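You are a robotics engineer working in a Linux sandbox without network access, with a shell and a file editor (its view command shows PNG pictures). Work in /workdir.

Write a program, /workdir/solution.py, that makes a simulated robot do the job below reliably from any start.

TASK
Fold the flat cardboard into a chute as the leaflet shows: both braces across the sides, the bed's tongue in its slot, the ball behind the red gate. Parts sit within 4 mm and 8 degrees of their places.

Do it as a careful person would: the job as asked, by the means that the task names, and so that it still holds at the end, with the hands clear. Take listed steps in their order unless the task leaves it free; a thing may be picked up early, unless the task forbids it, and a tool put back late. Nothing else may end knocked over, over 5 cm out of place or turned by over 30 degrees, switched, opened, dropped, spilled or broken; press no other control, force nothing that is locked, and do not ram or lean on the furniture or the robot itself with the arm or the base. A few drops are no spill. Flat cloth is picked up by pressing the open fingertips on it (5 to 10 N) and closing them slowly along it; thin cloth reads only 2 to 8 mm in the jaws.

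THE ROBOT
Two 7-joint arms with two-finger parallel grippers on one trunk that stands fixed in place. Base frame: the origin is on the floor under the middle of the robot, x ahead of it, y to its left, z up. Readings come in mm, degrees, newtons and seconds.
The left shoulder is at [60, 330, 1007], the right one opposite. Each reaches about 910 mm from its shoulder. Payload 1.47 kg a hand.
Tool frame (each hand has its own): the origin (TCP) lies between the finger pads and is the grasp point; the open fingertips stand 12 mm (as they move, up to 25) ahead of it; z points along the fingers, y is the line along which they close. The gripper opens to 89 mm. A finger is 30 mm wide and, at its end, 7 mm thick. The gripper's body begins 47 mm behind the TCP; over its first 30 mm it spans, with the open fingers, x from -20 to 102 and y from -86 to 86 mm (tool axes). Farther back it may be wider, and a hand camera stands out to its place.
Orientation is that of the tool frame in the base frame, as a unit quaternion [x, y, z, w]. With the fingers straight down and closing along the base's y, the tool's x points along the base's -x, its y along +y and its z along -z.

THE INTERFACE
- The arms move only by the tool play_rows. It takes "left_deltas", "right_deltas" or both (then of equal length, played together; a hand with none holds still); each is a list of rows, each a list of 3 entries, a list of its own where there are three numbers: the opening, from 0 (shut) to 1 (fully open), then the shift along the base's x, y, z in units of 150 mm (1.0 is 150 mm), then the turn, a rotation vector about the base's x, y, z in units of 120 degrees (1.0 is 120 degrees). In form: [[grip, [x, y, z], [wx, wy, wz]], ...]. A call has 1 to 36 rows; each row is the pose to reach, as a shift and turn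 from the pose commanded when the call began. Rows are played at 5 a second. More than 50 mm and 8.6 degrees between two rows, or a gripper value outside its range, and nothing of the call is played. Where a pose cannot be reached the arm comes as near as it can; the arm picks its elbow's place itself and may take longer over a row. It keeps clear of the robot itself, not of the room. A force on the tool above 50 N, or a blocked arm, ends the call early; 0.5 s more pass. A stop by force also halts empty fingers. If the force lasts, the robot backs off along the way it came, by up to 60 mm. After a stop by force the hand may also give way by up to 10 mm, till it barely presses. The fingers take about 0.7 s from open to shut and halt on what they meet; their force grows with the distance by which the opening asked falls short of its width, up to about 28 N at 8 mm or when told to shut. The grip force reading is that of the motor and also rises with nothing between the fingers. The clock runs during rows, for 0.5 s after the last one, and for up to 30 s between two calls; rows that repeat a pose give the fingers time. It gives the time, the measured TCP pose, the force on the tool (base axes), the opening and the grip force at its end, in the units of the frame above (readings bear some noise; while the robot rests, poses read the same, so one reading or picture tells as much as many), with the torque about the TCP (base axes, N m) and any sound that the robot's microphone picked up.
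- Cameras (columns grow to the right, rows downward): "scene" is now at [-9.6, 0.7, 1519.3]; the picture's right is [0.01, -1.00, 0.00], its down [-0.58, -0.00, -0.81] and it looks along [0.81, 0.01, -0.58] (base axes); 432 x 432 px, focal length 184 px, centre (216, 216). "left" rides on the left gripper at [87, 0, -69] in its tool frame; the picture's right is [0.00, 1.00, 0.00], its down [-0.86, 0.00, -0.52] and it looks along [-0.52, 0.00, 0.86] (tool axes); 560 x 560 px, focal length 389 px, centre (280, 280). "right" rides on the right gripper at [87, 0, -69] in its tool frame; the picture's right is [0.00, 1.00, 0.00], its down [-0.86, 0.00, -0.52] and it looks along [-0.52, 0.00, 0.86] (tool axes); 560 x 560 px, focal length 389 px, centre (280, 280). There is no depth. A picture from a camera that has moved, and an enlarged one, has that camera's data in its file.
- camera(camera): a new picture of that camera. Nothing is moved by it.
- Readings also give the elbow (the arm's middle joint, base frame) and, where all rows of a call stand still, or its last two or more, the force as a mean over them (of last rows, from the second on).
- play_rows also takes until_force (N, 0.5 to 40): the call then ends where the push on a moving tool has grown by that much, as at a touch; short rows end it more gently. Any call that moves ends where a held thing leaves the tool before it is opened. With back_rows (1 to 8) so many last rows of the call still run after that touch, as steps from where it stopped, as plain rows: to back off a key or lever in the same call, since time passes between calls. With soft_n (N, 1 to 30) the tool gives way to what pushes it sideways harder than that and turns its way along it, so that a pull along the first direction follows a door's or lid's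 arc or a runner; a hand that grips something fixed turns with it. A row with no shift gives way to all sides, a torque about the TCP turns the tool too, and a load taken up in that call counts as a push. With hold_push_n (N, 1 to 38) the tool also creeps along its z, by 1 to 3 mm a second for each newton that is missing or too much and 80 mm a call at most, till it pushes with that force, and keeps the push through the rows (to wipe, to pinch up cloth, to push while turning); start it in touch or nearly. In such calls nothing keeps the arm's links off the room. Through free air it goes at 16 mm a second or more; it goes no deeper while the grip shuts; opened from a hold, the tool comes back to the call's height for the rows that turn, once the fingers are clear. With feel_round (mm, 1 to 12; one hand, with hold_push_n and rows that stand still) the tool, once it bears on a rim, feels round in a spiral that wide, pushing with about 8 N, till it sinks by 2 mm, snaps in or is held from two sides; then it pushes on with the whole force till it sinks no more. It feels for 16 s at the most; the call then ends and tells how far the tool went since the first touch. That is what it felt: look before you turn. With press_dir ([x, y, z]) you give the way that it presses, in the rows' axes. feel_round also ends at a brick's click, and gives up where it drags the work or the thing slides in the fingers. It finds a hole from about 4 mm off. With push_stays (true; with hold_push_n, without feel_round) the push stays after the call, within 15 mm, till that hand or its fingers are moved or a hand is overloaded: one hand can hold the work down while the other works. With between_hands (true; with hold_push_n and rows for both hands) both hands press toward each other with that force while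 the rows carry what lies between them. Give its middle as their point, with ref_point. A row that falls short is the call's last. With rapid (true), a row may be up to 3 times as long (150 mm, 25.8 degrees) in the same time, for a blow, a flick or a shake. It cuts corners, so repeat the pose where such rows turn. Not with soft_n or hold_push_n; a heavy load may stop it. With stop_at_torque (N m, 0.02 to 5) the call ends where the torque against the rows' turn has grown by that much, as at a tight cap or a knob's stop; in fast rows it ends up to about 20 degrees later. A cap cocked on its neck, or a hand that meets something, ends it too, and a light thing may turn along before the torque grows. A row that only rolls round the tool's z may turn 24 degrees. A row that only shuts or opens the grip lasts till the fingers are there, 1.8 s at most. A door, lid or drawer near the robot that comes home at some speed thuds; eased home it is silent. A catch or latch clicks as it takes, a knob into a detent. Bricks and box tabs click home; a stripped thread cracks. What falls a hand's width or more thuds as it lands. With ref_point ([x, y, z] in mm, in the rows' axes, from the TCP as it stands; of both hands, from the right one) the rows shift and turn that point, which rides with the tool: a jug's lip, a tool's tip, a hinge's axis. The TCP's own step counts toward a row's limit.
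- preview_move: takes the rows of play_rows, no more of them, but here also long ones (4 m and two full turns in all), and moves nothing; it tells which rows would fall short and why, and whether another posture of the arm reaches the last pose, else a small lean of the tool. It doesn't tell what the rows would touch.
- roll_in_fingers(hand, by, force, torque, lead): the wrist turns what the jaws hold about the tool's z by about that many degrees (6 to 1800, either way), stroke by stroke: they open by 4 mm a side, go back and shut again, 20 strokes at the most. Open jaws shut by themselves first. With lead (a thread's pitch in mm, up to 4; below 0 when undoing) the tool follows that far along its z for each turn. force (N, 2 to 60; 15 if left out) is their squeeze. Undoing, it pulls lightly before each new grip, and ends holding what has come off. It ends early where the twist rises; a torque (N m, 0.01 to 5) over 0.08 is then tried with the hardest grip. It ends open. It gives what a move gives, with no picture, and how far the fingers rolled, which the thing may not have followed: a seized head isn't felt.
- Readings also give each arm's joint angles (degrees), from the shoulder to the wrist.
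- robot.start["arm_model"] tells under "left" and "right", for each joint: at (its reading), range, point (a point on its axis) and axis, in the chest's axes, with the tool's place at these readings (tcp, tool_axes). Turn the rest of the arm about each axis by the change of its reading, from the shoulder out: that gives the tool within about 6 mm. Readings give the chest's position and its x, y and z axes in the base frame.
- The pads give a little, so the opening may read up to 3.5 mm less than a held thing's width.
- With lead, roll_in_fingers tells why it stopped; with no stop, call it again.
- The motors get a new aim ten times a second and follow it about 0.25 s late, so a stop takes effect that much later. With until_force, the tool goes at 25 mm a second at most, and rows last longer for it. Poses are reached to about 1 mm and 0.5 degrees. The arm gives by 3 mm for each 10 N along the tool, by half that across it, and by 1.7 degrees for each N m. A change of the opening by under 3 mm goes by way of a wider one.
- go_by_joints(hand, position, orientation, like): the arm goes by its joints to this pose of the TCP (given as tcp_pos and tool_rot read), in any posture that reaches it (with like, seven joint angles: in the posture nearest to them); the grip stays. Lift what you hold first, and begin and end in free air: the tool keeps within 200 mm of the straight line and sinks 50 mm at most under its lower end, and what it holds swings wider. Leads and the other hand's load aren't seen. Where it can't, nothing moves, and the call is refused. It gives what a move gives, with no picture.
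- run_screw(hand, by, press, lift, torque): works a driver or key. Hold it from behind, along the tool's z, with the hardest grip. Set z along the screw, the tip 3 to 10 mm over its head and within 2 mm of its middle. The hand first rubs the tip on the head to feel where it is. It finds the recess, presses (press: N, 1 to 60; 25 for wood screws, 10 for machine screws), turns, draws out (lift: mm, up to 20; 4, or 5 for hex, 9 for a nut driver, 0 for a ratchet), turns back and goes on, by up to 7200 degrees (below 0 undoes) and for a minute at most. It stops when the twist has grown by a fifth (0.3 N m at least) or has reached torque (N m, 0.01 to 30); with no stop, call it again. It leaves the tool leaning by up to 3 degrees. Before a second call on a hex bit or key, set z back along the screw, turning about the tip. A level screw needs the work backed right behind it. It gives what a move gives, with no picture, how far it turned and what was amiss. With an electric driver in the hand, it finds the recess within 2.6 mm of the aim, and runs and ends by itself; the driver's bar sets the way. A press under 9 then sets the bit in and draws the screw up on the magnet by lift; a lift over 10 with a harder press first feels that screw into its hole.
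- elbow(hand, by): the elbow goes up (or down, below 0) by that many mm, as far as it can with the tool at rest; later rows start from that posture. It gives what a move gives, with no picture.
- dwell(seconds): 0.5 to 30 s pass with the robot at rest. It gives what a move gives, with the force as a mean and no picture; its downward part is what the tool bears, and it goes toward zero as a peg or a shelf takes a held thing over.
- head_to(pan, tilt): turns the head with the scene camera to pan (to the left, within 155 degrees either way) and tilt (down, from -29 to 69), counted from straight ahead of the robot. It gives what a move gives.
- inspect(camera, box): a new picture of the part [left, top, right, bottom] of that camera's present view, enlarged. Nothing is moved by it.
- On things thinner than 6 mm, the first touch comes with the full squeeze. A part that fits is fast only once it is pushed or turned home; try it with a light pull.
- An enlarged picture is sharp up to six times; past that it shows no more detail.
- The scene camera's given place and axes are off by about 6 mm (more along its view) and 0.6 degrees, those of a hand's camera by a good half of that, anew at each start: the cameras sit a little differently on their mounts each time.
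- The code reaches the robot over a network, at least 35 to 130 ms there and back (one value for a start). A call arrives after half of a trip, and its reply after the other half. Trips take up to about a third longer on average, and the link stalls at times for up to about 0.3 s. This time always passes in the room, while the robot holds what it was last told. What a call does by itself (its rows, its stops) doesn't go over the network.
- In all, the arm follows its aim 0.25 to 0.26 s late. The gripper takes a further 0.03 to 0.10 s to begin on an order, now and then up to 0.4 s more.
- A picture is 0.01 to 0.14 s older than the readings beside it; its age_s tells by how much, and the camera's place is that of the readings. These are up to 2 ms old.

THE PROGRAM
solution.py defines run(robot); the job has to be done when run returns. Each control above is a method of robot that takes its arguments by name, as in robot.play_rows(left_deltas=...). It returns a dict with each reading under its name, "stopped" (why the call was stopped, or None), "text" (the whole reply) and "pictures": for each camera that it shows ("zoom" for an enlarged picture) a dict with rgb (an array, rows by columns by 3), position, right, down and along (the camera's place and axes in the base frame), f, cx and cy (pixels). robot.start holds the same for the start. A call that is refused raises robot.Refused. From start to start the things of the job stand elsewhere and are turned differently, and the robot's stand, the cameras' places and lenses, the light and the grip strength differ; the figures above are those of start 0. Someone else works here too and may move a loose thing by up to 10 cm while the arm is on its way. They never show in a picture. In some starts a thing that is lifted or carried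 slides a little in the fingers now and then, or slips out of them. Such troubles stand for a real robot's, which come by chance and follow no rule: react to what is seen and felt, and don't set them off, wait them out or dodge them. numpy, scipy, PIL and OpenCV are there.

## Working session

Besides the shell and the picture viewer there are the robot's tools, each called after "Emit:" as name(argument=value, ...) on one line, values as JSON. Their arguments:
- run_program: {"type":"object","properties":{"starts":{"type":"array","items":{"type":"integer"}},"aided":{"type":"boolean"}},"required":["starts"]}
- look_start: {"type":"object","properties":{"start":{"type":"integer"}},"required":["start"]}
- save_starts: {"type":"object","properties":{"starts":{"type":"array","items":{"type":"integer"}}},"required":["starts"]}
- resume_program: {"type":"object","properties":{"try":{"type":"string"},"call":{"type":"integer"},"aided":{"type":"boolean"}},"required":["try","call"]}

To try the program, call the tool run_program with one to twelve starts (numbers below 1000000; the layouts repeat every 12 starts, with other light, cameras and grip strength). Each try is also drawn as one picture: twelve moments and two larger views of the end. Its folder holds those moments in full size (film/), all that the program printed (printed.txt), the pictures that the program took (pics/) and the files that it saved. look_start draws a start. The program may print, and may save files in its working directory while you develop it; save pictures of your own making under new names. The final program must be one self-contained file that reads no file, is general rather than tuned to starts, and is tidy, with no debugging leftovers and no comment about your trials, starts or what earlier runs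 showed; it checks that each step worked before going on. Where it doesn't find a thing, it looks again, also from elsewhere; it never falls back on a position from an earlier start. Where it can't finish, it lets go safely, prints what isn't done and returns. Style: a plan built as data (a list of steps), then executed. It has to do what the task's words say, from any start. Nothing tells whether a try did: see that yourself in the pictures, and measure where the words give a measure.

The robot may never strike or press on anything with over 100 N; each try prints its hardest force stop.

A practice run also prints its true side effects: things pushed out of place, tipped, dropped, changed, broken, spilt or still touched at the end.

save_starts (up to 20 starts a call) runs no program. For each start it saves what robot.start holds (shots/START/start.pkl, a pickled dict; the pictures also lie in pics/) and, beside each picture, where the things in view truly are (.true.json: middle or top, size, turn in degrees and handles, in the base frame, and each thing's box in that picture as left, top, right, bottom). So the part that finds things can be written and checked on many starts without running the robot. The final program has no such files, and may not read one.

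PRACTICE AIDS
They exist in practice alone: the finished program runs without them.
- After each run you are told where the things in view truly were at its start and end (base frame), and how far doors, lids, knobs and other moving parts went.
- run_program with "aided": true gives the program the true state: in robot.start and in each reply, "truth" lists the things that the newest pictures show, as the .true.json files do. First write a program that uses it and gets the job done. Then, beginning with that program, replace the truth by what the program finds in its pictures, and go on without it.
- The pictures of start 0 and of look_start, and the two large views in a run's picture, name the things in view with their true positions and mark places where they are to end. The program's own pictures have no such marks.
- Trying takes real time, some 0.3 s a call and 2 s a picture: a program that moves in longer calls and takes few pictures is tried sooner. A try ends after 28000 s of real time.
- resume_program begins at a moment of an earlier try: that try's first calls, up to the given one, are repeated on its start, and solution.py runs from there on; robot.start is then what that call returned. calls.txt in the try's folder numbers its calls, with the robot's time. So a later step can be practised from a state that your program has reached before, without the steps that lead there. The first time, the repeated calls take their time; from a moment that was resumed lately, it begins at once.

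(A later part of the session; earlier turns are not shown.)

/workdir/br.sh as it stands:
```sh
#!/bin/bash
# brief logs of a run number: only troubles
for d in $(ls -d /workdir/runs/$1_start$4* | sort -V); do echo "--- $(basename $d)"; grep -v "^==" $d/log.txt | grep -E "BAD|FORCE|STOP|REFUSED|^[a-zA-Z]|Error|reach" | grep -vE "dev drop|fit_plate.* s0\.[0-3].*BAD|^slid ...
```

Emit:
run_program(starts=[12,25,26,28,34,41], aided=true)

```text
start 12: the program ran to its end; ended at 1391 s after 758 calls; force stops 0; side effects: none; picture: runs/071_start12/film.png
truly, at the start (base frame, mm): fold-up chute middle [684.0, 202.0, 741.0], turned -98.0 degrees; tall brace middle [709.0, -68.0, 785.0], turned -2.0 degrees; low brace middle [717.0, 2.0, 767.0], turned -2.0 degrees; red gate middle [587.0, 7.0, 784.0], turned -2.0 degrees; orange ball middle [589.0, -63.0, 771.0], turned -92.0 degrees; small parts board middle [651.0, -31.0, 751.0], turned -92.0 degrees; fold-up chute near side middle [619.0, 235.0, 741.0], turned to 0.0 degrees (shut 90.0, open 0.0); yellow towel middle [625.0, -311.0, 768.0]; fold-up chute far side middle [757.0, 217.0, 741.0], turned to 0.0 degrees (shut 90.0, open 0.0)
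truly, at the end (base frame, mm): fold-up chute middle [552.0, 330.0, 741.0], turned -90.0 degrees; tall brace middle [553.0, 430.0, 776.0], turned 0.0 degrees; low brace middle [552.0, 319.0, 758.0], turned 0.0 degrees; red gate middle [553.0, 383.0, 837.0], turned 0.0 degrees; orange ball middle [553.0, 407.0, 833.0], turned -46.0 degrees; fold-up chute near side middle [524.0, 354.0, 783.0], turned to 89.7 degrees (shut 90.0, open 0.0); fold-up chute long bed middle [552.0, 337.0, 785.0], turned to 107.8 degrees (shut 109.0, open 0.0); fold-up chute far side middle [581.0, 354.0, 783.0], turned to 89.0 degrees (shut 90.0, open 0.0); fold-up chute back wall middle [553.0, 459.0, 784.0], turned to 91.1 degrees (shut 90.0, open 0.0); yellow towel middle [625.0, -311.0, 768.0]
truly, parts that move: fold-up chute near side turns from 90 (shut) to 0 (open) degrees: 0 at the start, 0 to 123.6 on the way, 89.7 at the end; fold-up chute far side turns from 90 (shut) to 0 (open) degrees: 0 at the start, 0 to 124.3 on the way, 89 at the end; fold-up chute back wall turns from 90 (shut) to 0 (open) degrees: -0 at the start, -0 to 112 on the way, 91.1 at the end; fold-up chute long bed turns from 109 (shut) to 0 (open) degrees: 0 at the start, -2.4 to 107.8 on the way, 107.8 at the end

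start 25: the program ran to its end; ended at 1524 s after 779 calls; force stops 0; side effects: none; picture: runs/071_start25/film.png
truly, at the start (base frame, mm): fold-up chute middle [626.0, 145.0, 741.0], turned -93.0 degrees; tall brace middle [699.0, -169.0, 785.0], turned 1.0 degrees; low brace middle [702.0, -99.0, 767.0], turned 1.0 degrees; red gate middle [572.0, -102.0, 784.0], turned 1.0 degrees; orange ball middle [492.0, -241.0, 761.0], turned 120.0 degrees; fold-up chute near side middle [557.0, 174.0, 741.0], turned to 0.0 degrees (shut 90.0, open 0.0); fold-up chute back wall middle [636.0, 317.0, 741.0], turned to -0.0 degrees (shut 90.0, open 0.0); fold-up chute far side middle [697.0, 166.0, 741.0], turned to 0.0 degrees (shut 90.0, open 0.0); yellow towel middle [575.0, -411.0, 768.0]; fold-up chute long bed middle [645.0, 487.0, 741.0], turned to 0.0 degrees (shut 109.0, open 0.0); small parts board middle [638.0, -136.0, 751.0], turned -89.0 degrees
truly, at the end (base frame, mm): fold-up chute middle [562.0, 213.0, 741.0], turned -90.0 degrees; tall brace middle [560.0, 312.0, 776.0], turned -180.0 degrees; low brace middle [562.0, 202.0, 758.0], turned -180.0 degrees; red gate middle [559.0, 267.0, 837.0], turned 0.0 degrees; orange ball middle [560.0, 290.0, 834.0], turned -93.0 degrees; fold-up chute near side middle [532.0, 237.0, 783.0], turned to 88.0 degrees (shut 90.0, open 0.0); fold-up chute long bed middle [561.0, 219.0, 785.0], turned to 106.7 degrees (shut 109.0, open 0.0); fold-up chute far side middle [589.0, 238.0, 783.0], turned to 90.8 degrees (shut 90.0, open 0.0); fold-up chute back wall middle [560.0, 341.0, 784.0], turned to 92.1 degrees (shut 90.0, open 0.0); yellow towel middle [575.0, -411.0, 768.0]
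truly, parts that move: fold-up chute near side turns from 90 (shut) to 0 (open) degrees: 0 at the start, 0 to 122.1 on the way, 88 at the end; fold-up chute back wall turns from 90 (shut) to 0 (open) degrees: -0 at the start, -0 to 112.1 on the way, 92.1 at the end; fold-up chute far side turns from 90 (shut) to 0 (open) degrees: 0 at the start, 0 to 123.6 on the way, 90.8 at the end; fold-up chute long bed turns from 109 (shut) to 0 (open) degrees: 0 at the start, -2 to 106.8 on the way, 106.7 at the end

start 26: the program ran to its end; ended at 949 s after 522 calls; force stops 0; side effects: none; picture: runs/071_start26/film.png
truly, at the start (base frame, mm): fold-up chute middle [604.0, 121.0, 741.0], turned -102.0 degrees; tall brace middle [710.0, -177.0, 785.0], turned -6.0 degrees; low brace middle [723.0, -108.0, 767.0], turned -6.0 degrees; red gate middle [594.0, -94.0, 784.0], turned -6.0 degrees; orange ball middle [591.0, -164.0, 771.0], turned -96.0 degrees; yellow towel middle [575.0, -411.0, 768.0]; small parts board middle [655.0, -136.0, 751.0], turned -96.0 degrees; fold-up chute near side middle [540.0, 159.0, 741.0], turned to 0.0 degrees (shut 90.0, open 0.0); fold-up chute back wall middle [639.0, 290.0, 741.0], turned to -0.0 degrees (shut 90.0, open 0.0); fold-up chute far side middle [677.0, 131.0, 741.0], turned to 0.0 degrees (shut 90.0, open 0.0)
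truly, at the end (base frame, mm): fold-up chute middle [566.0, 225.0, 741.0], turned -91.0 degrees; tall brace middle [568.0, 326.0, 776.0], turned -1.0 degrees; low brace middle [566.0, 215.0, 758.0], turned -1.0 degrees; red gate middle [568.0, 279.0, 837.0], turned -1.0 degrees; orange ball middle [566.0, 302.0, 833.0], turned -90.0 degrees; fold-up chute near side middle [538.0, 250.0, 783.0], turned to 90.0 degrees (shut 90.0, open 0.0); fold-up chute long bed middle [566.0, 231.0, 785.0], turned to 107.0 degrees (shut 109.0, open 0.0); fold-up chute far side middle [595.0, 249.0, 783.0], turned to 88.6 degrees (shut 90.0, open 0.0); fold-up chute back wall middle [568.0, 354.0, 784.0], turned to 91.9 degrees (shut 90.0, open 0.0); yellow towel middle [575.0, -411.0, 768.0]
truly, parts that move: fold-up chute near side turns from 90 (shut) to 0 (open) degrees: 0 at the start, 0 to 123.2 on the way, 90 at the end; fold-up chute back wall turns from 90 (shut) to 0 (open) degrees: -0 at the start, -0 to 112 on the way, 91.9 at the end; fold-up chute far side turns from 90 (shut) to 0 (open) degrees: 0 at the start, 0 to 123.7 on the way, 88.6 at the end; fold-up chute long bed turns from 109 (shut) to 0 (open) degrees: 0 at the start, -2.1 to 107.2 on the way, 107 at the end

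start 28: the program ran to its end; ended at 817 s after 452 calls; force stops 0; side effects: none; picture: runs/071_start28/film.png
truly, at the start (base frame, mm): fold-up chute middle [558.0, 240.0, 741.0], turned -93.0 degrees; tall brace middle [611.0, -71.0, 785.0], turned -3.0 degrees; low brace middle [620.0, -1.0, 767.0], turned -3.0 degrees; red gate middle [490.0, 6.0, 784.0], turned -3.0 degrees; orange ball middle [491.0, -64.0, 771.0], turned -93.0 degrees; fold-up chute near side middle [490.0, 269.0, 741.0], turned to 0.0 degrees (shut 90.0, open 0.0); small parts board middle [553.0, -33.0, 751.0], turned -93.0 degrees; fold-up chute far side middle [629.0, 261.0, 741.0], turned to 0.0 degrees (shut 90.0, open 0.0); yellow towel middle [525.0, -311.0, 768.0]; fold-up chute back wall middle [568.0, 413.0, 741.0], turned to -0.0 degrees (shut 90.0, open 0.0); chute leaflet middle [863.0, 252.0, 873.0], turned -81.0 degrees; fold-up chute long bed middle [578.0, 582.0, 741.0], turned to 0.0 degrees (shut 109.0, open 0.0)
truly, at the end (base frame, mm): fold-up chute middle [556.0, 322.0, 741.0], turned -92.0 degrees; tall brace middle [560.0, 422.0, 776.0], turned 178.0 degrees; low brace middle [555.0, 311.0, 758.0], turned -2.0 degrees; red gate middle [558.0, 376.0, 837.0], turned -2.0 degrees; orange ball middle [558.0, 399.0, 833.0], turned -42.0 degrees; fold-up chute near side middle [528.0, 348.0, 783.0], turned to 89.6 degrees (shut 90.0, open 0.0); fold-up chute long bed middle [556.0, 330.0, 785.0], turned to 107.8 degrees (shut 109.0, open 0.0); fold-up chute far side middle [585.0, 346.0, 783.0], turned to 89.1 degrees (shut 90.0, open 0.0); fold-up chute back wall middle [560.0, 451.0, 784.0], turned to 91.1 degrees (shut 90.0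, open 0.0); yellow towel middle [525.0, -311.0, 768.0]; chute leaflet middle [863.0, 252.0, 873.0], turned -81.0 degrees
truly, parts that move: fold-up chute near side turns from 90 (shut) to 0 (open) degrees: 0 at the start, 0 to 121.7 on the way, 89.6 at the end; fold-up chute far side turns from 90 (shut) to 0 (open) degrees: 0 at the start, 0 to 127.3 on the way, 89.1 at the end; fold-up chute back wall turns from 90 (shut) to 0 (open) degrees: -0 at the start, -0 to 112 on the way, 91.1 at the end; fold-up chute long bed turns from 109 (shut) to 0 (open) degrees: 0 at the start, -2.1 to 107.9 on the way, 107.8 at the end

start 34: the program ran to its end; ended at 928 s after 509 calls; force stops 0; side effects: none; picture: runs/071_start34/film.png
truly, at the start (base frame, mm): fold-up chute middle [623.0, 192.0, 741.0], turned -88.0 degrees; tall brace middle [662.0, -77.0, 785.0], turned -2.0 degrees; low brace middle [670.0, -7.0, 767.0], turned -2.0 degrees; red gate middle [540.0, -2.0, 784.0], turned -2.0 degrees; orange ball middle [542.0, -72.0, 771.0], turned -92.0 degrees; yellow towel middle [575.0, -311.0, 768.0]; small parts board middle [603.0, -40.0, 751.0], turned -92.0 degrees; fold-up chute near side middle [552.0, 215.0, 741.0], turned to 0.0 degrees (shut 90.0, open 0.0); fold-up chute back wall middle [617.0, 365.0, 741.0], turned to -0.0 degrees (shut 90.0, open 0.0); fold-up chute far side middle [692.0, 219.0, 741.0], turned to 0.0 degrees (shut 90.0, open 0.0)
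truly, at the end (base frame, mm): fold-up chute middle [563.0, 309.0, 741.0], turned -90.0 degrees; tall brace middle [564.0, 409.0, 776.0], turned 0.0 degrees; low brace middle [563.0, 299.0, 758.0], turned 0.0 degrees; red gate middle [564.0, 363.0, 837.0], turned 0.0 degrees; orange ball middle [563.0, 386.0, 832.0], turned -44.0 degrees; fold-up chute near side middle [535.0, 334.0, 783.0], turned to 90.0 degrees (shut 90.0, open 0.0); fold-up chute long bed middle [563.0, 318.0, 785.0], turned to 108.9 degrees (shut 109.0, open 0.0); fold-up chute far side middle [592.0, 334.0, 783.0], turned to 88.7 degrees (shut 90.0, open 0.0); fold-up chute back wall middle [563.0, 439.0, 784.0], turned to 90.0 degrees (shut 90.0, open 0.0); yellow towel middle [575.0, -311.0, 768.0]
truly, parts that move: fold-up chute near side turns from 90 (shut) to 0 (open) degrees: 0 at the start, -0.1 to 121.4 on the way, 90 at the end; fold-up chute back wall turns from 90 (shut) to 0 (open) degrees: -0 at the start, -0 to 112.1 on the way, 90 at the end; fold-up chute far side turns from 90 (shut) to 0 (open) degrees: 0 at the start, 0 to 125.9 on the way, 88.7 at the end; fold-up chute long bed turns from 109 (shut) to 0 (open) degrees: 0 at the start, -2.3 to 108.9 on the way, 108.9 at the end

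start 41: the program ran to its end; ended at 903 s after 482 calls; force stops 0; side effects: none; picture: runs/071_start41/film.png
truly, at the start (base frame, mm): fold-up chute middle [643.0, 167.0, 741.0], turned -95.0 degrees; tall brace middle [751.0, -122.0, 785.0], turned 0.0 degrees; low brace middle [756.0, -52.0, 767.0], turned 0.0 degrees; red gate middle [626.0, -53.0, 784.0], turned 0.0 degrees; orange ball middle [631.0, -123.0, 771.0], turned -90.0 degrees; fold-up chute near side middle [576.0, 198.0, 741.0], turned to 0.0 degrees (shut 90.0, open 0.0); yellow towel middle [575.0, -361.0, 768.0]; small parts board middle [691.0, -88.0, 751.0], turned -90.0 degrees; fold-up chute back wall middle [658.0, 339.0, 741.0], turned to -0.0 degrees (shut 90.0, open 0.0); fold-up chute far side middle [715.0, 186.0, 741.0], turned to 0.0 degrees (shut 90.0, open 0.0)
truly, at the end (base frame, mm): fold-up chute middle [558.0, 258.0, 741.0], turned -91.0 degrees; tall brace middle [561.0, 358.0, 776.0], turned -1.0 degrees; low brace middle [558.0, 248.0, 758.0], turned -1.0 degrees; red gate middle [561.0, 312.0, 837.0], turned -1.0 degrees; orange ball middle [560.0, 335.0, 833.0], turned 23.0 degrees; fold-up chute near side middle [531.0, 283.0, 783.0], turned to 90.0 degrees (shut 90.0, open 0.0); fold-up chute long bed middle [559.0, 266.0, 785.0], turned to 108.2 degrees (shut 109.0, open 0.0); fold-up chute far side middle [588.0, 282.0, 783.0], turned to 88.6 degrees (shut 90.0, open 0.0); fold-up chute back wall middle [561.0, 388.0, 784.0], turned to 90.7 degrees (shut 90.0, open 0.0); yellow towel middle [575.0, -361.0, 768.0]
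truly, parts that move: fold-up chute near side turns from 90 (shut) to 0 (open) degrees: 0 at the start, 0 to 122.4 on the way, 90 at the end; fold-up chute back wall turns from 90 (shut) to 0 (open) degrees: -0 at the start, -0 to 112.1 on the way, 90.7 at the end; fold-up chute far side turns from 90 (shut) to 0 (open) degrees: 0 at the start, 0 to 123 on the way, 88.6 at the end; fold-up chute long bed turns from 109 (shut) to 0 (open) degrees: 0 at the start, -2 to 108.5 on the way, 108.2 at the end
```

```bash
cd /workdir; ./br.sh 071 110 22; grep -h sweep runs/071*/log.txt
```

```text
--- 071_start12
crease the sides' folds: the check failed
 STOP #162  20 (left hand): the held thing left the tool
Do lay_out left [699 259 741] up [0.1 1. 0. ] nz 1.00 w67
 STOP #205  1 (left hand): the held thing left the tool
Do hand_over tall brace [556 75 741] up [0. 1. 0.] nz 1.00 w67
DEV DROP tall brace 3 [559 417 926]
Do lay_out left [608 413 812] up [ 1. -0. -0.3] nz 0.01 w3
Do lay_out left [605 486 741] up [ 1. -0.2 0. ] nz 1.00 w67
Moved #356 [-9 0 1 0 0]
Do lay_out left [546 78 749] up [ 0.9 0.5 -0. ] nz 1.00 w67
Do hand_over tall brace [562 85 741] up [0. 1. 0.] nz 1.00 w67
 STOP #465  2 (left hand): the held thing left the tool
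DEV DROP low brace 2 [711 82 871]
DEV DROP red gate 2 [613 386 921]
 #601 fit_plate [545 387 872 1 19 -0.5 5] red gate err [-158 0.3 99] s0.43 n11 BAD
Do lay_out left [688 386 798] up [ 0.6 0. -0.8] nz -0.03 w3
Do lay_out left [546 131 741] up [ 0.5 -0.9 0. ] nz 1.00 w65
Do hand_over red gate [531 110 741] up [0.9 0.5 0. ] nz 1.00 w45
OK
--- 071_start25
DEV DROP tall brace 1 [638 120 896]
Do lay_out left [684 102 741] up [0. 1. 0.] nz 1.00 w67
Do hand_over tall brace [560 -22 741] up [0. 1. 0.] nz 1.00 w67
 STOP #213  12 (right hand): the held thing left the tool
Do hand_over tall brace [561 -10 741] up [0. 1. 0.] nz 1.00 w67
 STOP #263  12 (left hand): the held thing left the tool
 #284 fit_plate [572 315 778 0.1 -3.1 -0 6] tall brace err [-133 244 37] s1.00 n16 BAD
Do lay_out left [673 62 741] up [1. 0.2 0. ] nz 1.00 w67
Do hand_over tall brace [557 -23 741] up [0. 1. 0.] nz 1.00 w67
DEV DROP low brace 0 [699 -102 839]
Do lay_out right [700 -112 767] up [-0. -0.8 -0.6] nz 0.83 w27
fit the low brace: the right hand's pinch missed
Do lay_out right [673 -125 751] up [-0. -1. 0.] nz 1.00 w30
Do hand_over low brace [574 -3.2 741] up [-1. 0. 0.] nz 1.00 w30
 STOP #499  11 (right hand): the held thing left the tool
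Do hand_over low brace [576 -0.3 741] up [-1. 0.2 0. ] nz 1.00 w30
DEV DROP red gate 1 [638 81 894]
Do lay_out left [637 46 741] up [-0.5 0.9 0. ] nz 1.00 w63
 STOP #670  8 (left hand): the held thing left the tool
Do hand_over red gate [538 -22 741] up [-0. 1. 0.] nz 1.00 w45
OK
--- 071_start26
DEV DROP tall brace 2 [504 325 937]
Do fish_out tall brace [548, 321, 789]
Do lay_out left [561 322 743] up [0. 0. 1.] nz 0.00 w3
Do lay_out left [561 11 741] up [-0.4 0.9 0. ] nz 1.00 w67
Do hand_over tall brace [583 -9.3 741] up [0. 1. 0.] nz 1.00 w67
DEV DROP low brace 0 [719 -104 856]
DEV DROP red gate 0 [597 -87 849]
OK
--- 071_start28
DEV DROP tall brace 2 [617 418 915]
Do lay_out left [659 414 741] up [-0. -1. 0.] nz 1.00 w67
Do hand_over tall brace [593 136 741] up [-1. 0. 0.] nz 1.00 w67
DEV DROP low brace 0 [621 -1.3 852]
DEV DROP red gate 3 [559 378 899]
OK
--- 071_start34
DEV DROP tall brace 1 [632 336 906]
Do lay_out left [664 315 741] up [0. 1. 0.] nz 1.00 w67
fit the tall brace: the left hand's pinch missed
Do lay_out left [673 228 741] up [0.1 1. 0. ] nz 1.00 w67
Do hand_over tall brace [558 75 741] up [0. 1. 0.] nz 1.00 w67
DEV DROP low brace 2 [677 299 874]
Do take_upright low brace [683 300 742] up [ 0. -0. 1.] nz -0.01
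 STOP #350  8 (left hand): the held thing left the tool
DEV DROP red gate 0 [542 -5.5 849]
OK
--- 071_start41
DEV DROP tall brace 1 [691 -99 874]
DEV DROP low brace 1 [692 221 874]
Do take_upright low brace [701 202 741] up [ 0. -0. 1.] nz -0.01
DEV DROP red gate 1 [698 310 907]
Do lay_out left [692 297 741] up [0. 1. 0.] nz 1.00 w65
Do hand_over red gate [558 24 741] up [0. 1. 0.] nz 1.00 w45
OK
  sweep [552.0 331.0 -90.0 88.4 89.1 108.9 7.8]
  sweep [563.0 218.0 -90.0 88.3 89.3 109.0 7.9]
  sweep [567.0 229.0 -91.0 88.5 89.1 108.6 7.8]
  sweep [559.0 329.0 -91.0 88.5 89.1 109.0 7.7]
  sweep [565.0 315.0 -90.0 88.0 89.6 109.2 7.6]
  sweep [560.0 260.0 -91.0 88.8 88.8 108.9 7.7]
```

```bash
cd /workdir && grep -B1 -A3 "lay_out left \[664" runs/071_start34/log.txt | sed -E 's/ +/ /g' | cut -c1-140; grep -B7 "lay_out left \[664" runs/071_start34/log.txt | grep observe | cut -c1-120; grep -B4 -A4 "crease the sides' folds: the" runs/071_start12/log.txt | cut -c1-130; n=$(grep -A1 "lay_out left \[664" runs/071_start34/log.txt | grep -oE "#[0-9]+" | tr -d '#'); sed -n "$((n-4)),$((n+8))p" runs/071_start34/calls.txt | tr '\n' '|'; grep -c "" runs/071_start34/calls.txt; grep "heard" runs/071_start34/log.txt | head -4
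```

```text
 #174 fit_plate [664.7 348.7 743.3 0.7 1.0 -1.2 0.0] tall brace err [-0.3 -1.3 2.3] s1.00 n245
Do lay_out left [664.0 315.2 741.5] up [0. 1. 0.] nz 1.00 w67
 #178 touch left True left [0.1 0.7 4.6] w79.2
fit the tall brace: the left hand's pinch missed
 #188 observe_card [558.8 310.1 -90.8 66.6 71.4 24.6 -4.6] err [-1.2 -0.9 0.2 0.8 0.3 0.8 -3.1] s1.00 n665
  #154 observe_card [558.7 310.2 -90.8 66.6 71.4 24.6 -4.9] err [-1.3 -0.8 0.2 0.8 0.3 0.8 -3.4] s0.97 n610
  #62 observe_card [619.0 235.1 -92.1 -0.5 0.2 21.2 -0.5] err [1.0 0.1 -0.1 -0.5 0.2 -1.4 1.8] s0.99 n675
== #62 t=104 crease the sides' folds
  #66 confirm_card [618.9 236.0 -92.1 0.2 0.1 22.3 -2.0] err [0.9 1.0 -0.1 0.2 0.1 -0.3 0.3] s1.00 n206
  #80 observe_card [544.5 317.3 -93.4 18.9 11.0 22.6 -2.8] err [1.5 0.3 -0.4 -0.9 -0.0 0.4 -0.8] s0.99 n411
crease the sides' folds: the check failed
  #83 confirm_card [544.0 318.0 -93.4 19.5 11.2 22.9 -3.8] err [1.0 1.0 -0.4 -0.3 0.2 0.7 -1.8] s1.00 n124
  #96 observe_card [550.1 315.4 -90.5 19.5 18.2 22.8 -3.3] err [1.1 0.4 -0.5 -0.2 0.4 0.5 -1.4] s0.99 n429
== #96 t=168 fold up the near side
  #100 touch right True left [-0.1 2.3 10.3] w0.0
174 336.6 s camera|175 344.4 s go_by_joints|176 345.8 s play_rows|177 347.3 s play_rows|178 348.8 s play_rows|179 349.8 s play_rows|180 351.3 s play_rows|181 352.9 s play_rows|182 356.9 s play_rows|183 359.1 s go_by_joints|184 360.1 s dwell|185 360.2 s camera|186 362.6 s go_by_joints|509
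  ! #146 heard: thud
  ! #306 heard: thud
  ! #392 heard: click
```

```bash
cd /workdir && ls && cat build.sh && wc -l src/*.py main.py && cat src/a_geometry.py
```

```text
__pycache__
br.sh
build.sh
col.py
dev.py
ed.py
exp1.py
exp2.py
exp3.py
exp4.py
exp5.py
exp6.py
geo.py
good_066.py
k1.py
k10.py
k11.py
k12.py
k13.py
k2.py
k3.py
k4.py
k5.py
k6.py
k7.py
k8.py
k9.py
kin.py
last.sh
lib.py
lib2.py
m.png
m2.png
m_left.png
m_right.png
m_scene.png
main.py
mont.py
o1.py
o2.py
ov.py
pics
runs
seg.sh
sh.py
shots
sol_dev.py
solution.py
src
src_058
src_066
start0
t1.py
t2.py
t_bed.py
tr.py
v1.py
v2.py
v3.py
v4.py
vt.py
vt2.py
vt3.py
x1.py
x2.py
x3.py
x4.py
x5.py
#!/bin/bash
cd /workdir; cat src/[a-f]_*.py > main.py; python -c "import main" && wc -l main.py
   238 src/a_geometry.py
   238 src/b_vision.py
   210 src/c_arm.py
   225 src/d_eye.py
   776 src/e_job.py
  1687 main.py
  3374 total
"""Folds the flat cardboard into a ball chute and sets the ball behind its gate.

The left hand's camera finds everything by fitting outlines of the card, the parts board and the
loose parts to its pictures. The left hand does the folding and fitting, the right hand steadies
the card. PLAN, at the end of the file, lists the steps, each with the check that it has worked.

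Units are mm, degrees and newtons. The chute's own frame has its origin under the middle of its
floor, u along it toward the tongue's slot, v across it away from the robot, and z up.
"""
import itertools
import math
from collections import namedtuple

import cv2
import numpy as np
from scipy.optimize import least_squares
from scipy.spatial import cKDTree
from scipy.spatial.transform import Rotation

# ---------------------------------------------------------------------------------- geometry

UP = np.array([0.0, 0.0, 1.0])


def vec(*values):
    return np.array(values, float)


def unit(vector):
    return vector / np.linalg.norm(vector)


def cos(degrees):
    return math.cos(math.radians(degrees))


def sin(degrees):
    return math.sin(math.radians(degrees))


def turn(axis, degrees):
    """The rotation about a unit axis."""
    return turn_by(np.asarray(axis, float) * degrees)


def ry(degrees):
    return turn((0, 1, 0), degrees)


def rz(degrees):
    return turn((0, 0, 1), degrees)


def turn_by(degrees):
    """The rotation of a rotation vector."""
    return cv2.Rodrigues(np.radians(degrees))[0]


def rotation_vector(matrix):
    return Rotation.from_matrix(matrix).as_rotvec(degrees=True)


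def heading(direction):
    return math.degrees(math.atan2(direction[1], direction[0]))


def wrapped(degrees):
    return (degrees + 180) % 360 - 180


def spanned(first, second):
    """Axes whose first two columns are the given unit vectors."""
    return np.column_stack([first, second, np.cross(first, second)])


class Frame(namedtuple("Frame", "origin axes")):
    def at(self, *local):
        return self.origin + self.axes @ local

    def local(self, points):
        return (points - self.origin) @ self.axes

    def placed(self, points):
        return self.origin + points @ self.axes.T[:points.shape[-1]]

    def carried(self, start, end):
        """Where this frame gets to when it rides along from one frame to another."""
        return Frame(end.at(*start.local(self.origin)), end.axes @ start.axes.T @ self.axes)


class Shape:
    """A flat outline with a thickness, and points spread along its rim and over its skin."""

    def __init__(self, corners, thickness=3.0, spacing=4.0):
        self.corners = np.array(corners, float)
        self.thickness = thickness
        edges = np.roll(self.corners, -1, 0) - self.corners
        winding = np.sign(np.sum(self.corners[:, 0] * edges[:, 1] - self.corners[:, 1] * edges[:, 0]))
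        points, outward = [], []
        for start, edge in zip(self.corners, edges):
            length = np.linalg.norm(edge)
            count = round(length / spacing)
            points += [start + edge * (k + 0.5) / count for k in range(count)]
            outward += [winding * vec(edge[1], -edge[0]) / length for _ in range(count)]
        self.points, self.outward = np.array(points), np.array(outward)
        self.faces = np.array([[(*c, side * thickness / 2) for c in self.corners] for side in (-1, 1)])
        grid = itertools.product(*map(np.arange, self.corners.min(0), self.corners.max(0), (6, 6)))
        inner = [point for point in grid if cv2.pointPolygonTest(np.float32(corners), point, False) > 0]
        self.skin = np.array([(*point, z * thickness) for point in points + inner for z in (-0.5, 0, 0.5)])


def mirrored(half):
    return half + [(-a, b) for a, b in reversed(half)]


# ------------------------------------------------------------------------ the kit's measures

TABLE = 740.0
HALF_FLOOR, HALF_LENGTH = 28.0, 130.0
WALL_LENGTH, BED_LENGTH, STRIP_WIDTH = 85.0, 263.0, 50.8
BED_SLOPE = 199.0    # the sum of the strip's two folds when the bed lies in the chute
BOARD_TOP = TABLE + 10
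BALL_RADIUS = 21.5
NEAR, FAR = -1, 1

GREEN, BLUE, BROWN, RED, ORANGE = range(1, 6)


def side_height(u):
    return 121 - 0.343 * (u + HALF_LENGTH)


def side_outline():
    corners = [(-HALF_LENGTH, 0), (-HALF_LENGTH, side_height(-HALF_LENGTH))]
    for u, bottom in ((-100, 36.5), (-55, 70), (10, 16.3)):
        throat = side_height(u) - 6
        corners += [(u - 5, side_height(u - 5)), (u - 2, throat), (u - 2, bottom),
                    (u + 2, bottom), (u + 2, throat), (u + 5, side_height(u + 5))]
    return corners + [(122, side_height(122)), (HALF_LENGTH, 24), (HALF_LENGTH, 0)]


SIDE = Shape(side_outline())
FLOOR = Shape(mirrored([(0, -130), (28, -130), (28, 130), (0, 130), (0, 122), (16.5, 122), (16.5, 98), (0, 98)]))
WALL = Shape(mirrored([(STRIP_WIDTH / 2, 0), (STRIP_WIDTH / 2, WALL_LENGTH)]), spacing=6)
BED = Shape(mirrored([(STRIP_WIDTH / 2, 0), (STRIP_WIDTH / 2, 248), (15, 248), (12, BED_LENGTH)]), spacing=6)
BOARD = Shape(mirrored([(124.2, -74.3), (124.2, 74.3)]), thickness=6, spacing=8)    # within its bevelled rim
HOLDER = Shape(mirrored([(15.5, 0), (15.5, 14)]), thickness=20)
BALL = Shape([(BALL_RADIUS * cos(a), BALL_RADIUS * sin(a)) for a in range(0, 360, 12)], thickness=0)


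class Plate(namedtuple("Plate", "name shape colour height notch holder slit seat grip lean pinch")):
    """A brace or the gate. Its frame lies at the middle of its lower edge: x along that, y up its face.

    notch: the depth of its notches; holder: its place on the board; slit, seat: the u and z of its
    lower edge in the chute; grip: the x and y to which the left hand's fingers reach on it; lean: that
    hand's least lean; pinch: the x at which the right hand takes it by its edges to hand it over.
    """

    @property
    def drop(self):
        """How far its lower edge sinks from the sides' rim to its seat."""
        return side_height(self.slit) + 1.5 - self.seat

    def middle(self, frame):
        return frame.at(0, self.height / 2, 0)

    def about(self, middle, axes):
        """Its frame when its middle is at this point."""
        return Frame(middle - axes[:, 1] * self.height / 2, axes)


TALL_BRACE = Plate("tall brace", Shape(mirrored(
    [(22.5, 0), (26, 6), (26, 35), (30, 35), (30, 24), (49, 0), (56, 0), (56, 62), (51, 67)])),
    BROWN, height=67, notch=35, holder=(60, -35), slit=-100, seat=3, grip=(-35, 12), lean=20, pinch=6)
LOW_BRACE = Plate("low brace", Shape(mirrored(
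    [(22.5, 0), (26, 6), (26, 15.3), (30, 15.3), (30, 10.5), (39, 0), (46, 0), (46, 25), (41, 30)])),
    BROWN, height=30, notch=15, holder=(65, 35), slit=10, seat=3, grip=(19, 12), lean=0, pinch=-31)
GATE = Plate("red gate", Shape(mirrored(
    [(24, 0), (26, 3), (26, 7), (30, 7), (30, 3), (32, 0), (46, 0), (46, 40), (41, 45), (16, 45), (12, 65)])),
    RED, height=65, notch=7, holder=(-65, 35), slit=-55, seat=64.5, grip=(18, 26), lean=0, pinch=-34)
PLATES = (TALL_BRACE, LOW_BRACE, GATE)


class Card(namedtuple("Card", "x y yaw near far wall bed")):
    """The cardboard's place and the angles of its four folds."""

    @property
    def frame(self):
        return Frame(vec(self.x, self.y, TABLE), rz(self.yaw))

    @property
    def strip_end(self):
        """How far the strip's end lies behind the floor, and how high."""
        slope = self.wall + self.bed
        return WALL_LENGTH * vec(cos(self.wall), sin(self.wall)) + BED_LENGTH * vec(cos(slope), sin(slope))

    def side(self, which):
        return self.near if which == NEAR else self.far

    def seat(self, plate):
        frame = self.frame
        return Frame(frame.at(plate.slit, 0, plate.seat), spanned(frame.axes[:, 1], UP))

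    def solids(self):
        frame = self.frame
        u, v = frame.axes.T[:2]
        solids = [(FLOOR, Frame(frame.at(0, 0, 1.5), spanned(v, u)))]
        for s in (NEAR, FAR):
            rise = s * v * cos(self.side(s)) + UP * sin(self.side(s))
            solids.append((SIDE, Frame(frame.at(0, s * HALF_FLOOR, 1.5), spanned(u, rise))))
        hinge = frame.at(-HALF_LENGTH, 0, 1.5)
        for shape, angle in ((WALL, self.wall), (BED, min(self.wall + self.bed, BED_SLOPE))):
            rise = -u * cos(angle) + UP * sin(angle)
            solids.append((shape, Frame(hinge, spanned(v, rise))))
            hinge = hinge + WALL_LENGTH * rise
        return solids


class Board(namedtuple("Board", "x y yaw")):
    """The place of the board that the loose parts stand on."""

    @property
    def frame(self):
        return Frame(vec(self.x, self.y, BOARD_TOP), rz(self.yaw))

    @property
    def left_edge(self):
        return self.frame.placed(BOARD.corners)[:, 1].max()

    def stand(self, plate, rise=2):
        frame = self.frame
        return Frame(frame.at(*plate.holder, rise), spanned(frame.axes[:, 0], UP))

    def solids(self):
        return [(BOARD, Frame(self.frame.at(0, 0, -BOARD.thickness / 2), self.frame.axes))]

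    def holders(self):
        return [(HOLDER, self.stand(plate, 0)) for plate in PLATES]
```

```bash
cd /workdir && cat src/b_vision.py
```

```text
# ------------------------------------------------------------------------------------ vision

# What a thing's outline is told by: its own colours, those behind it, and the mix of red, green
# and blue that falls off at its rim.
Looks = namedtuple("Looks", "inside outside mix")
LOOKS = {BROWN: Looks((BROWN, RED, ORANGE), (GREEN, BLUE), (1, -1, 0)),
         ORANGE: Looks((ORANGE,), (GREEN, BLUE, BROWN, RED), (1, 0, -1)),
         BLUE: Looks((BLUE,), (GREEN,), (0, -1, 1))}


class Fit(namedtuple("Fit", "values support count")):
    """support: the least share of a view's silhouette that lies on edges; count: the points that do."""

    @property
    def good(self):
        return self.support > 0.55 and self.count >= 20


def colour_classes(rgb):
    """Names each pixel's colour, taking the table's green as the reference for the light."""
    smooth = cv2.GaussianBlur(rgb, (0, 0), 0.8) + 6
    light = smooth[..., 1]
    red, blue = np.log(smooth[..., 0] / light), np.log(smooth[..., 2] / light)
    table = (red + blue < -0.06) & (red < 0.06) & (blue < 0.06) & (blue > -0.35) & (light > 70)
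    classes = np.zeros(light.shape, np.uint8)
    if table.sum() < 1000:
        return classes
    red, blue, light = red - np.median(red[table]), blue - np.median(blue[table]), light / np.median(light[table])
    classes[(abs(red) < 0.13) & (abs(blue) < 0.13) & (red + blue < 0.17) & (light > 0.3)] = GREEN
    classes[(red > -0.04) & (blue - red > 0.06) & (blue > 0.15) & (blue < 0.4) & (light > 0.25)] = BLUE
    classes[(red > 0.17) & (red - blue > 0.27) & (blue < -0.02) & (blue > -0.45)] = BROWN
    classes[(red > 0.68) & (blue > -0.3)] = RED
    classes[(red > 0.62) & (red < 1.15) & (blue <= -0.3)] = ORANGE
    return classes


class View:
    """A picture with its camera's place, corrected by how the camera sits on its mount."""

    def __init__(self, picture, mount):
        self.rgb = np.asarray(picture["rgb"], np.float32)
        self.classes = colour_classes(self.rgb)
        self.size = len(self.rgb)
        self.centre = vec(picture["cx"], picture["cy"]) - 0.5
        self.given = picture["f"], Frame(vec(*picture["position"]),
                                         np.column_stack([picture[k] for k in ("right", "down", "along")]))
        self.remount(mount)

    def remount(self, mount):
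        """mount: the camera's shift (mm) and turn (degrees) in its own axes, and its lens's error (%)."""
        focal, frame = self.given
        self.focal = focal * (1 + mount[6] / 100)
        self.origin = frame.at(*mount[:3])
        self.axes = frame.axes @ turn_by(mount[3:6])

    def project(self, points):
        seen = (points - self.origin) @ self.axes
        return self.centre + self.focal * seen[..., :2] / np.maximum(seen[..., 2:], 20)

    def ray(self, pixel):
        direction = self.axes @ vec(*(pixel - self.centre) / self.focal, 1)
        return direction / np.linalg.norm(direction)

    def point_at_height(self, pixel, z):
        direction = self.ray(pixel)
        return self.origin + direction * (z - self.origin[2]) / min(direction[2], -0.05)

    def read(self, image, pixels, interpolation=cv2.INTER_NEAREST):
        pixels = np.atleast_2d(pixels[..., 0]).astype(np.float32), np.atleast_2d(pixels[..., 1]).astype(np.float32)
        return cv2.remap(image, *pixels, interpolation)

    def colour_at(self, points):
        return self.read(self.classes, self.project(np.atleast_2d(points)))[0]

    def silhouette(self, solids, shrink=1):
        mask = np.zeros((self.size // shrink,) * 2, np.uint8)
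        for shape, frame in solids:
            faces = np.round(self.project(frame.placed(shape.faces)) * 16 / shrink).astype(np.int32)
            for face in faces:
                cv2.fillPoly(mask, [face], 1, shift=4)
            if shape.thickness > 5 or shrink == 1:
                following = np.roll(faces, -1, 1)
                for rim in np.stack([faces[0], following[0], following[1], faces[1]], 1):
                    cv2.fillConvexPoly(mask, rim, 1, shift=4)
        return mask

    def evidence(self, looks, known=()):
        """+1 where a thing of these looks may be, -1 where it is not, 0 where that is hidden or explained."""
        votes = np.isin(self.classes, looks.inside).astype(np.float32) - np.isin(self.classes, looks.outside)
        votes[(cv2.dilate(self.silhouette(known), np.ones((5, 5), np.uint8)) > 0) & (votes > 0)] = 0
        return votes

    def spill(self, solids, looks, known):
        """The share of a band round the solids that has their looks and isn't explained."""
        inner, outer = (cv2.dilate(self.silhouette(solids), np.ones((size, size), np.uint8)) for size in (7, 21))
        return np.sum(self.evidence(looks, known)[outer > inner] > 0) / max(np.sum(outer > inner), 1)

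    def blobs(self, mask, height, least_area):
        """The middles and areas (mm2) of a mask's patches, as if they lay at that height; largest first."""
        mask = cv2.morphologyEx(mask.astype(np.uint8), cv2.MORPH_OPEN, np.ones((3, 3), np.uint8))
        _, _, stats, middles = cv2.connectedComponentsWithStats(mask)
        found = []
        for pixels, middle in zip(stats[1:, cv2.CC_STAT_AREA], middles[1:]):
            point = self.point_at_height(middle, height)
            area = pixels * ((point - self.origin) @ self.axes[:, 2] / self.focal) ** 2
            if area > least_area:
                found.append((point, area))
        return sorted(found, key=lambda blob: -blob[1])


def search(model, start, spread, views, votes, rounds=12, tries=50):
    """The values near start whose silhouette gathers the most votes in the views, and that sum."""
    random = np.random.default_rng(0)
    votes = [cv2.resize(v, None, fx=0.5, fy=0.5, interpolation=cv2.INTER_AREA) for v in votes]
    start, spread = vec(*start), vec(*spread)

    def score(step):
        solids = model(start + step * spread)
        return sum(float(v[view.silhouette(solids, 2) > 0].sum()) for view, v in zip(views, votes)) - 2 * step @ step

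    mean, width = np.zeros(len(start)), np.ones(len(start))
    best = [(score(mean), mean)]
    for _ in range(rounds):
        steps = mean + width * random.standard_normal((tries, len(start)))
        best = sorted(best[:3] + [(score(step), step) for step in steps], key=lambda s: -s[0])[:8]
        elite = np.array([step for _, step in best])
        mean, width = elite.mean(0), 0.35 * width + 0.65 * elite.std(0)
    return start + best[0][1] * spread, best[0][0]


def rim_points(solids, index, local):
    origins, axes = (np.array(column) for column in zip(*(frame for _, frame in solids)))
    return origins[index] + np.einsum("nij,nj->ni", axes[index], local)


def find_rims(view, solids, known, looks, reach):
    """Looks across the solids' silhouette for the picture's edges, up to reach pixels to each side.

    Gives, for each edge found, its solid and point on it, the edge's normal and place along that,
    and also how many points of the silhouette could be judged at all.
    """
    index, local, outward = [], [], []
    for k, (shape, frame) in enumerate(solids):
        eye = frame.local(view.origin)
        rim_shows = np.sum((eye[:2] - shape.points) * shape.outward, 1) > 0
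        face = np.where(rim_shows, -1, 1) * np.sign(eye[2]) * shape.thickness / 2
        index += [k] * len(face)
        local.append(np.column_stack([shape.points, face]))
        outward.append(np.column_stack([shape.outward, 0 * face]))
    index, local, outward = np.array(index), np.vstack(local), np.vstack(outward)
    pixels = view.project(rim_points(solids, index, local))
    along = view.project(rim_points(solids, index, local + np.cross(outward, UP))) - pixels
    normals = along[:, ::-1] * (1, -1) / np.maximum(np.linalg.norm(along, axis=1, keepdims=True), 1e-9)
    own = view.silhouette(solids)
    covered = own | cv2.dilate(view.silhouette(known), np.ones((3, 3), np.uint8))
    normals *= np.where(view.read(own, pixels + 2.5 * normals)[0] > 0, -1, 1)[:, None]
    free = (view.read(covered, pixels + 2.5 * normals)[0] == 0) & (view.read(own, pixels - 1.5 * normals)[0] > 0)

    offsets = np.arange(-reach - 3, reach + 3.1, 0.5)
    scan = pixels[:, None] + offsets[:, None] * normals[:, None]
    signal = view.read(cv2.GaussianBlur(view.rgb @ np.float32(looks.mix), (0, 0), 0.7), scan, cv2.INTER_LINEAR)
    classes = view.read(view.classes, scan)
    inside, outside = np.isin(classes, looks.inside), np.isin(classes, looks.outside)
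    fall = signal[:, 4:-8] - signal[:, 8:-4]
    offsets = offsets[6:-6]
    likely = (inside[:, :-12] | inside[:, 3:-9]) & (outside[:, 12:] | outside[:, 10:-2])
    strength = np.where(likely, fall, 0) * np.exp(-0.5 * (offsets / reach) ** 2)
    peak = strength.argmax(1)
    weights = np.maximum(fall - 0.5 * fall[np.arange(len(peak)), peak, None], 0) * (abs(offsets - offsets[peak, None]) < 2)
    found = free & (strength.max(1) > 2)
    place = np.sum(pixels * normals, 1) + weights @ offsets / np.maximum(weights.sum(1), 1e-9)
    room = (view.read(own, scan[:, 2])[0] > 0) & (view.read(covered, scan[:, -1])[0] == 0)
    judged = free & room & (inside | outside)[:, [0, -1]].all(1)
    return index[found], local[found], normals[found], place[found], np.sum(judged | found)


def refine(model, start, spread, views, looks, known=(), reaches=(8, 4, 3, 3)):
    """Fits the model's silhouette to the edges in the views; spread is how sure start is."""
    start, spread = vec(*start), vec(*spread)

    def misses(step):
        solids = model(start + step * spread)
        return [np.sum(view.project(rim_points(solids, index, local)) * normals, 1) - place
                for view, (index, local, normals, place, _) in zip(views, rims)]

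    step = np.zeros(len(start))
    for reach in reaches:
        solids = model(start + step * spread)
        rims = [find_rims(view, solids, known, looks, reach) for view in views]
        step = least_squares(lambda s: np.concatenate(misses(s) + [s]), step,
                             loss="cauchy", f_scale=reach / 4, max_nfev=15).x
    tolerance = 1 + len(views) / 2    # pixels; views from several places agree less closely
    counts = [int(np.sum(abs(miss) < tolerance)) for miss in misses(step)]
    shares = [count / rim[-1] for count, rim in zip(counts, rims) if rim[-1] >= 12]
    return Fit(start + step * spread, min(shares, default=0), sum(counts))


def fit(model, starts, spread, views, looks, known=()):
    """The best fit that is found from any of the starts."""
    votes = [view.evidence(looks, known) for view in views]
    rough = sorted((search(model, start, spread, views, votes) for start in starts), key=lambda found: -found[1])
    fits = [refine(model, values, spread, views, looks, known) for values, _ in rough[:4]]
    return max(fits, key=lambda found: found.count * found.support)


def fit_plate(plate, guesses, spread, views, known, searching=True, least_count=20):
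    """The plate's frame near one of the guesses, or None. spread: of its shift and of its turn."""
    def frame(values):
        return plate.about(values[:3], turn_by(values[3:6]) @ guesses[round(values[6])].axes)

    def model(values):
        return [(plate.shape, frame(values))]

    starts = [(*plate.middle(guess), 0, 0, 0, k) for k, guess in enumerate(guesses)]
    if searching:
        found = fit(model, starts, (*spread, 0), views, LOOKS[BROWN], known)
    else:
        found = refine(model, starts[0], (*spread, 0), views, LOOKS[BROWN], known)
    above_table = frame(found.values).placed(plate.shape.corners)[:, 2].min() > TABLE - 6
    return frame(found.values) if found.support > 0.65 and found.count >= least_count and above_table else None


def fit_ball(view, height):
    """The middle of a ball in the view that lies at about that height, or None."""
    def disc(middle):
        toward = (view.origin - middle) / np.linalg.norm(view.origin - middle)
        across = np.cross(toward, view.axes[:, 1])
        across /= np.linalg.norm(across)
        return [(BALL, Frame(middle, spanned(across, np.cross(toward, across))))]

    for point, area in view.blobs(view.classes == ORANGE, height, 450):
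        if area < 2600:
            found = fit(disc, [point], (8, 8, 8), [view], LOOKS[ORANGE])
            if found.support > 0.7 and found.count >= 14 and abs(found.values[2] - height) < 35:
                return found.values
    return None
```

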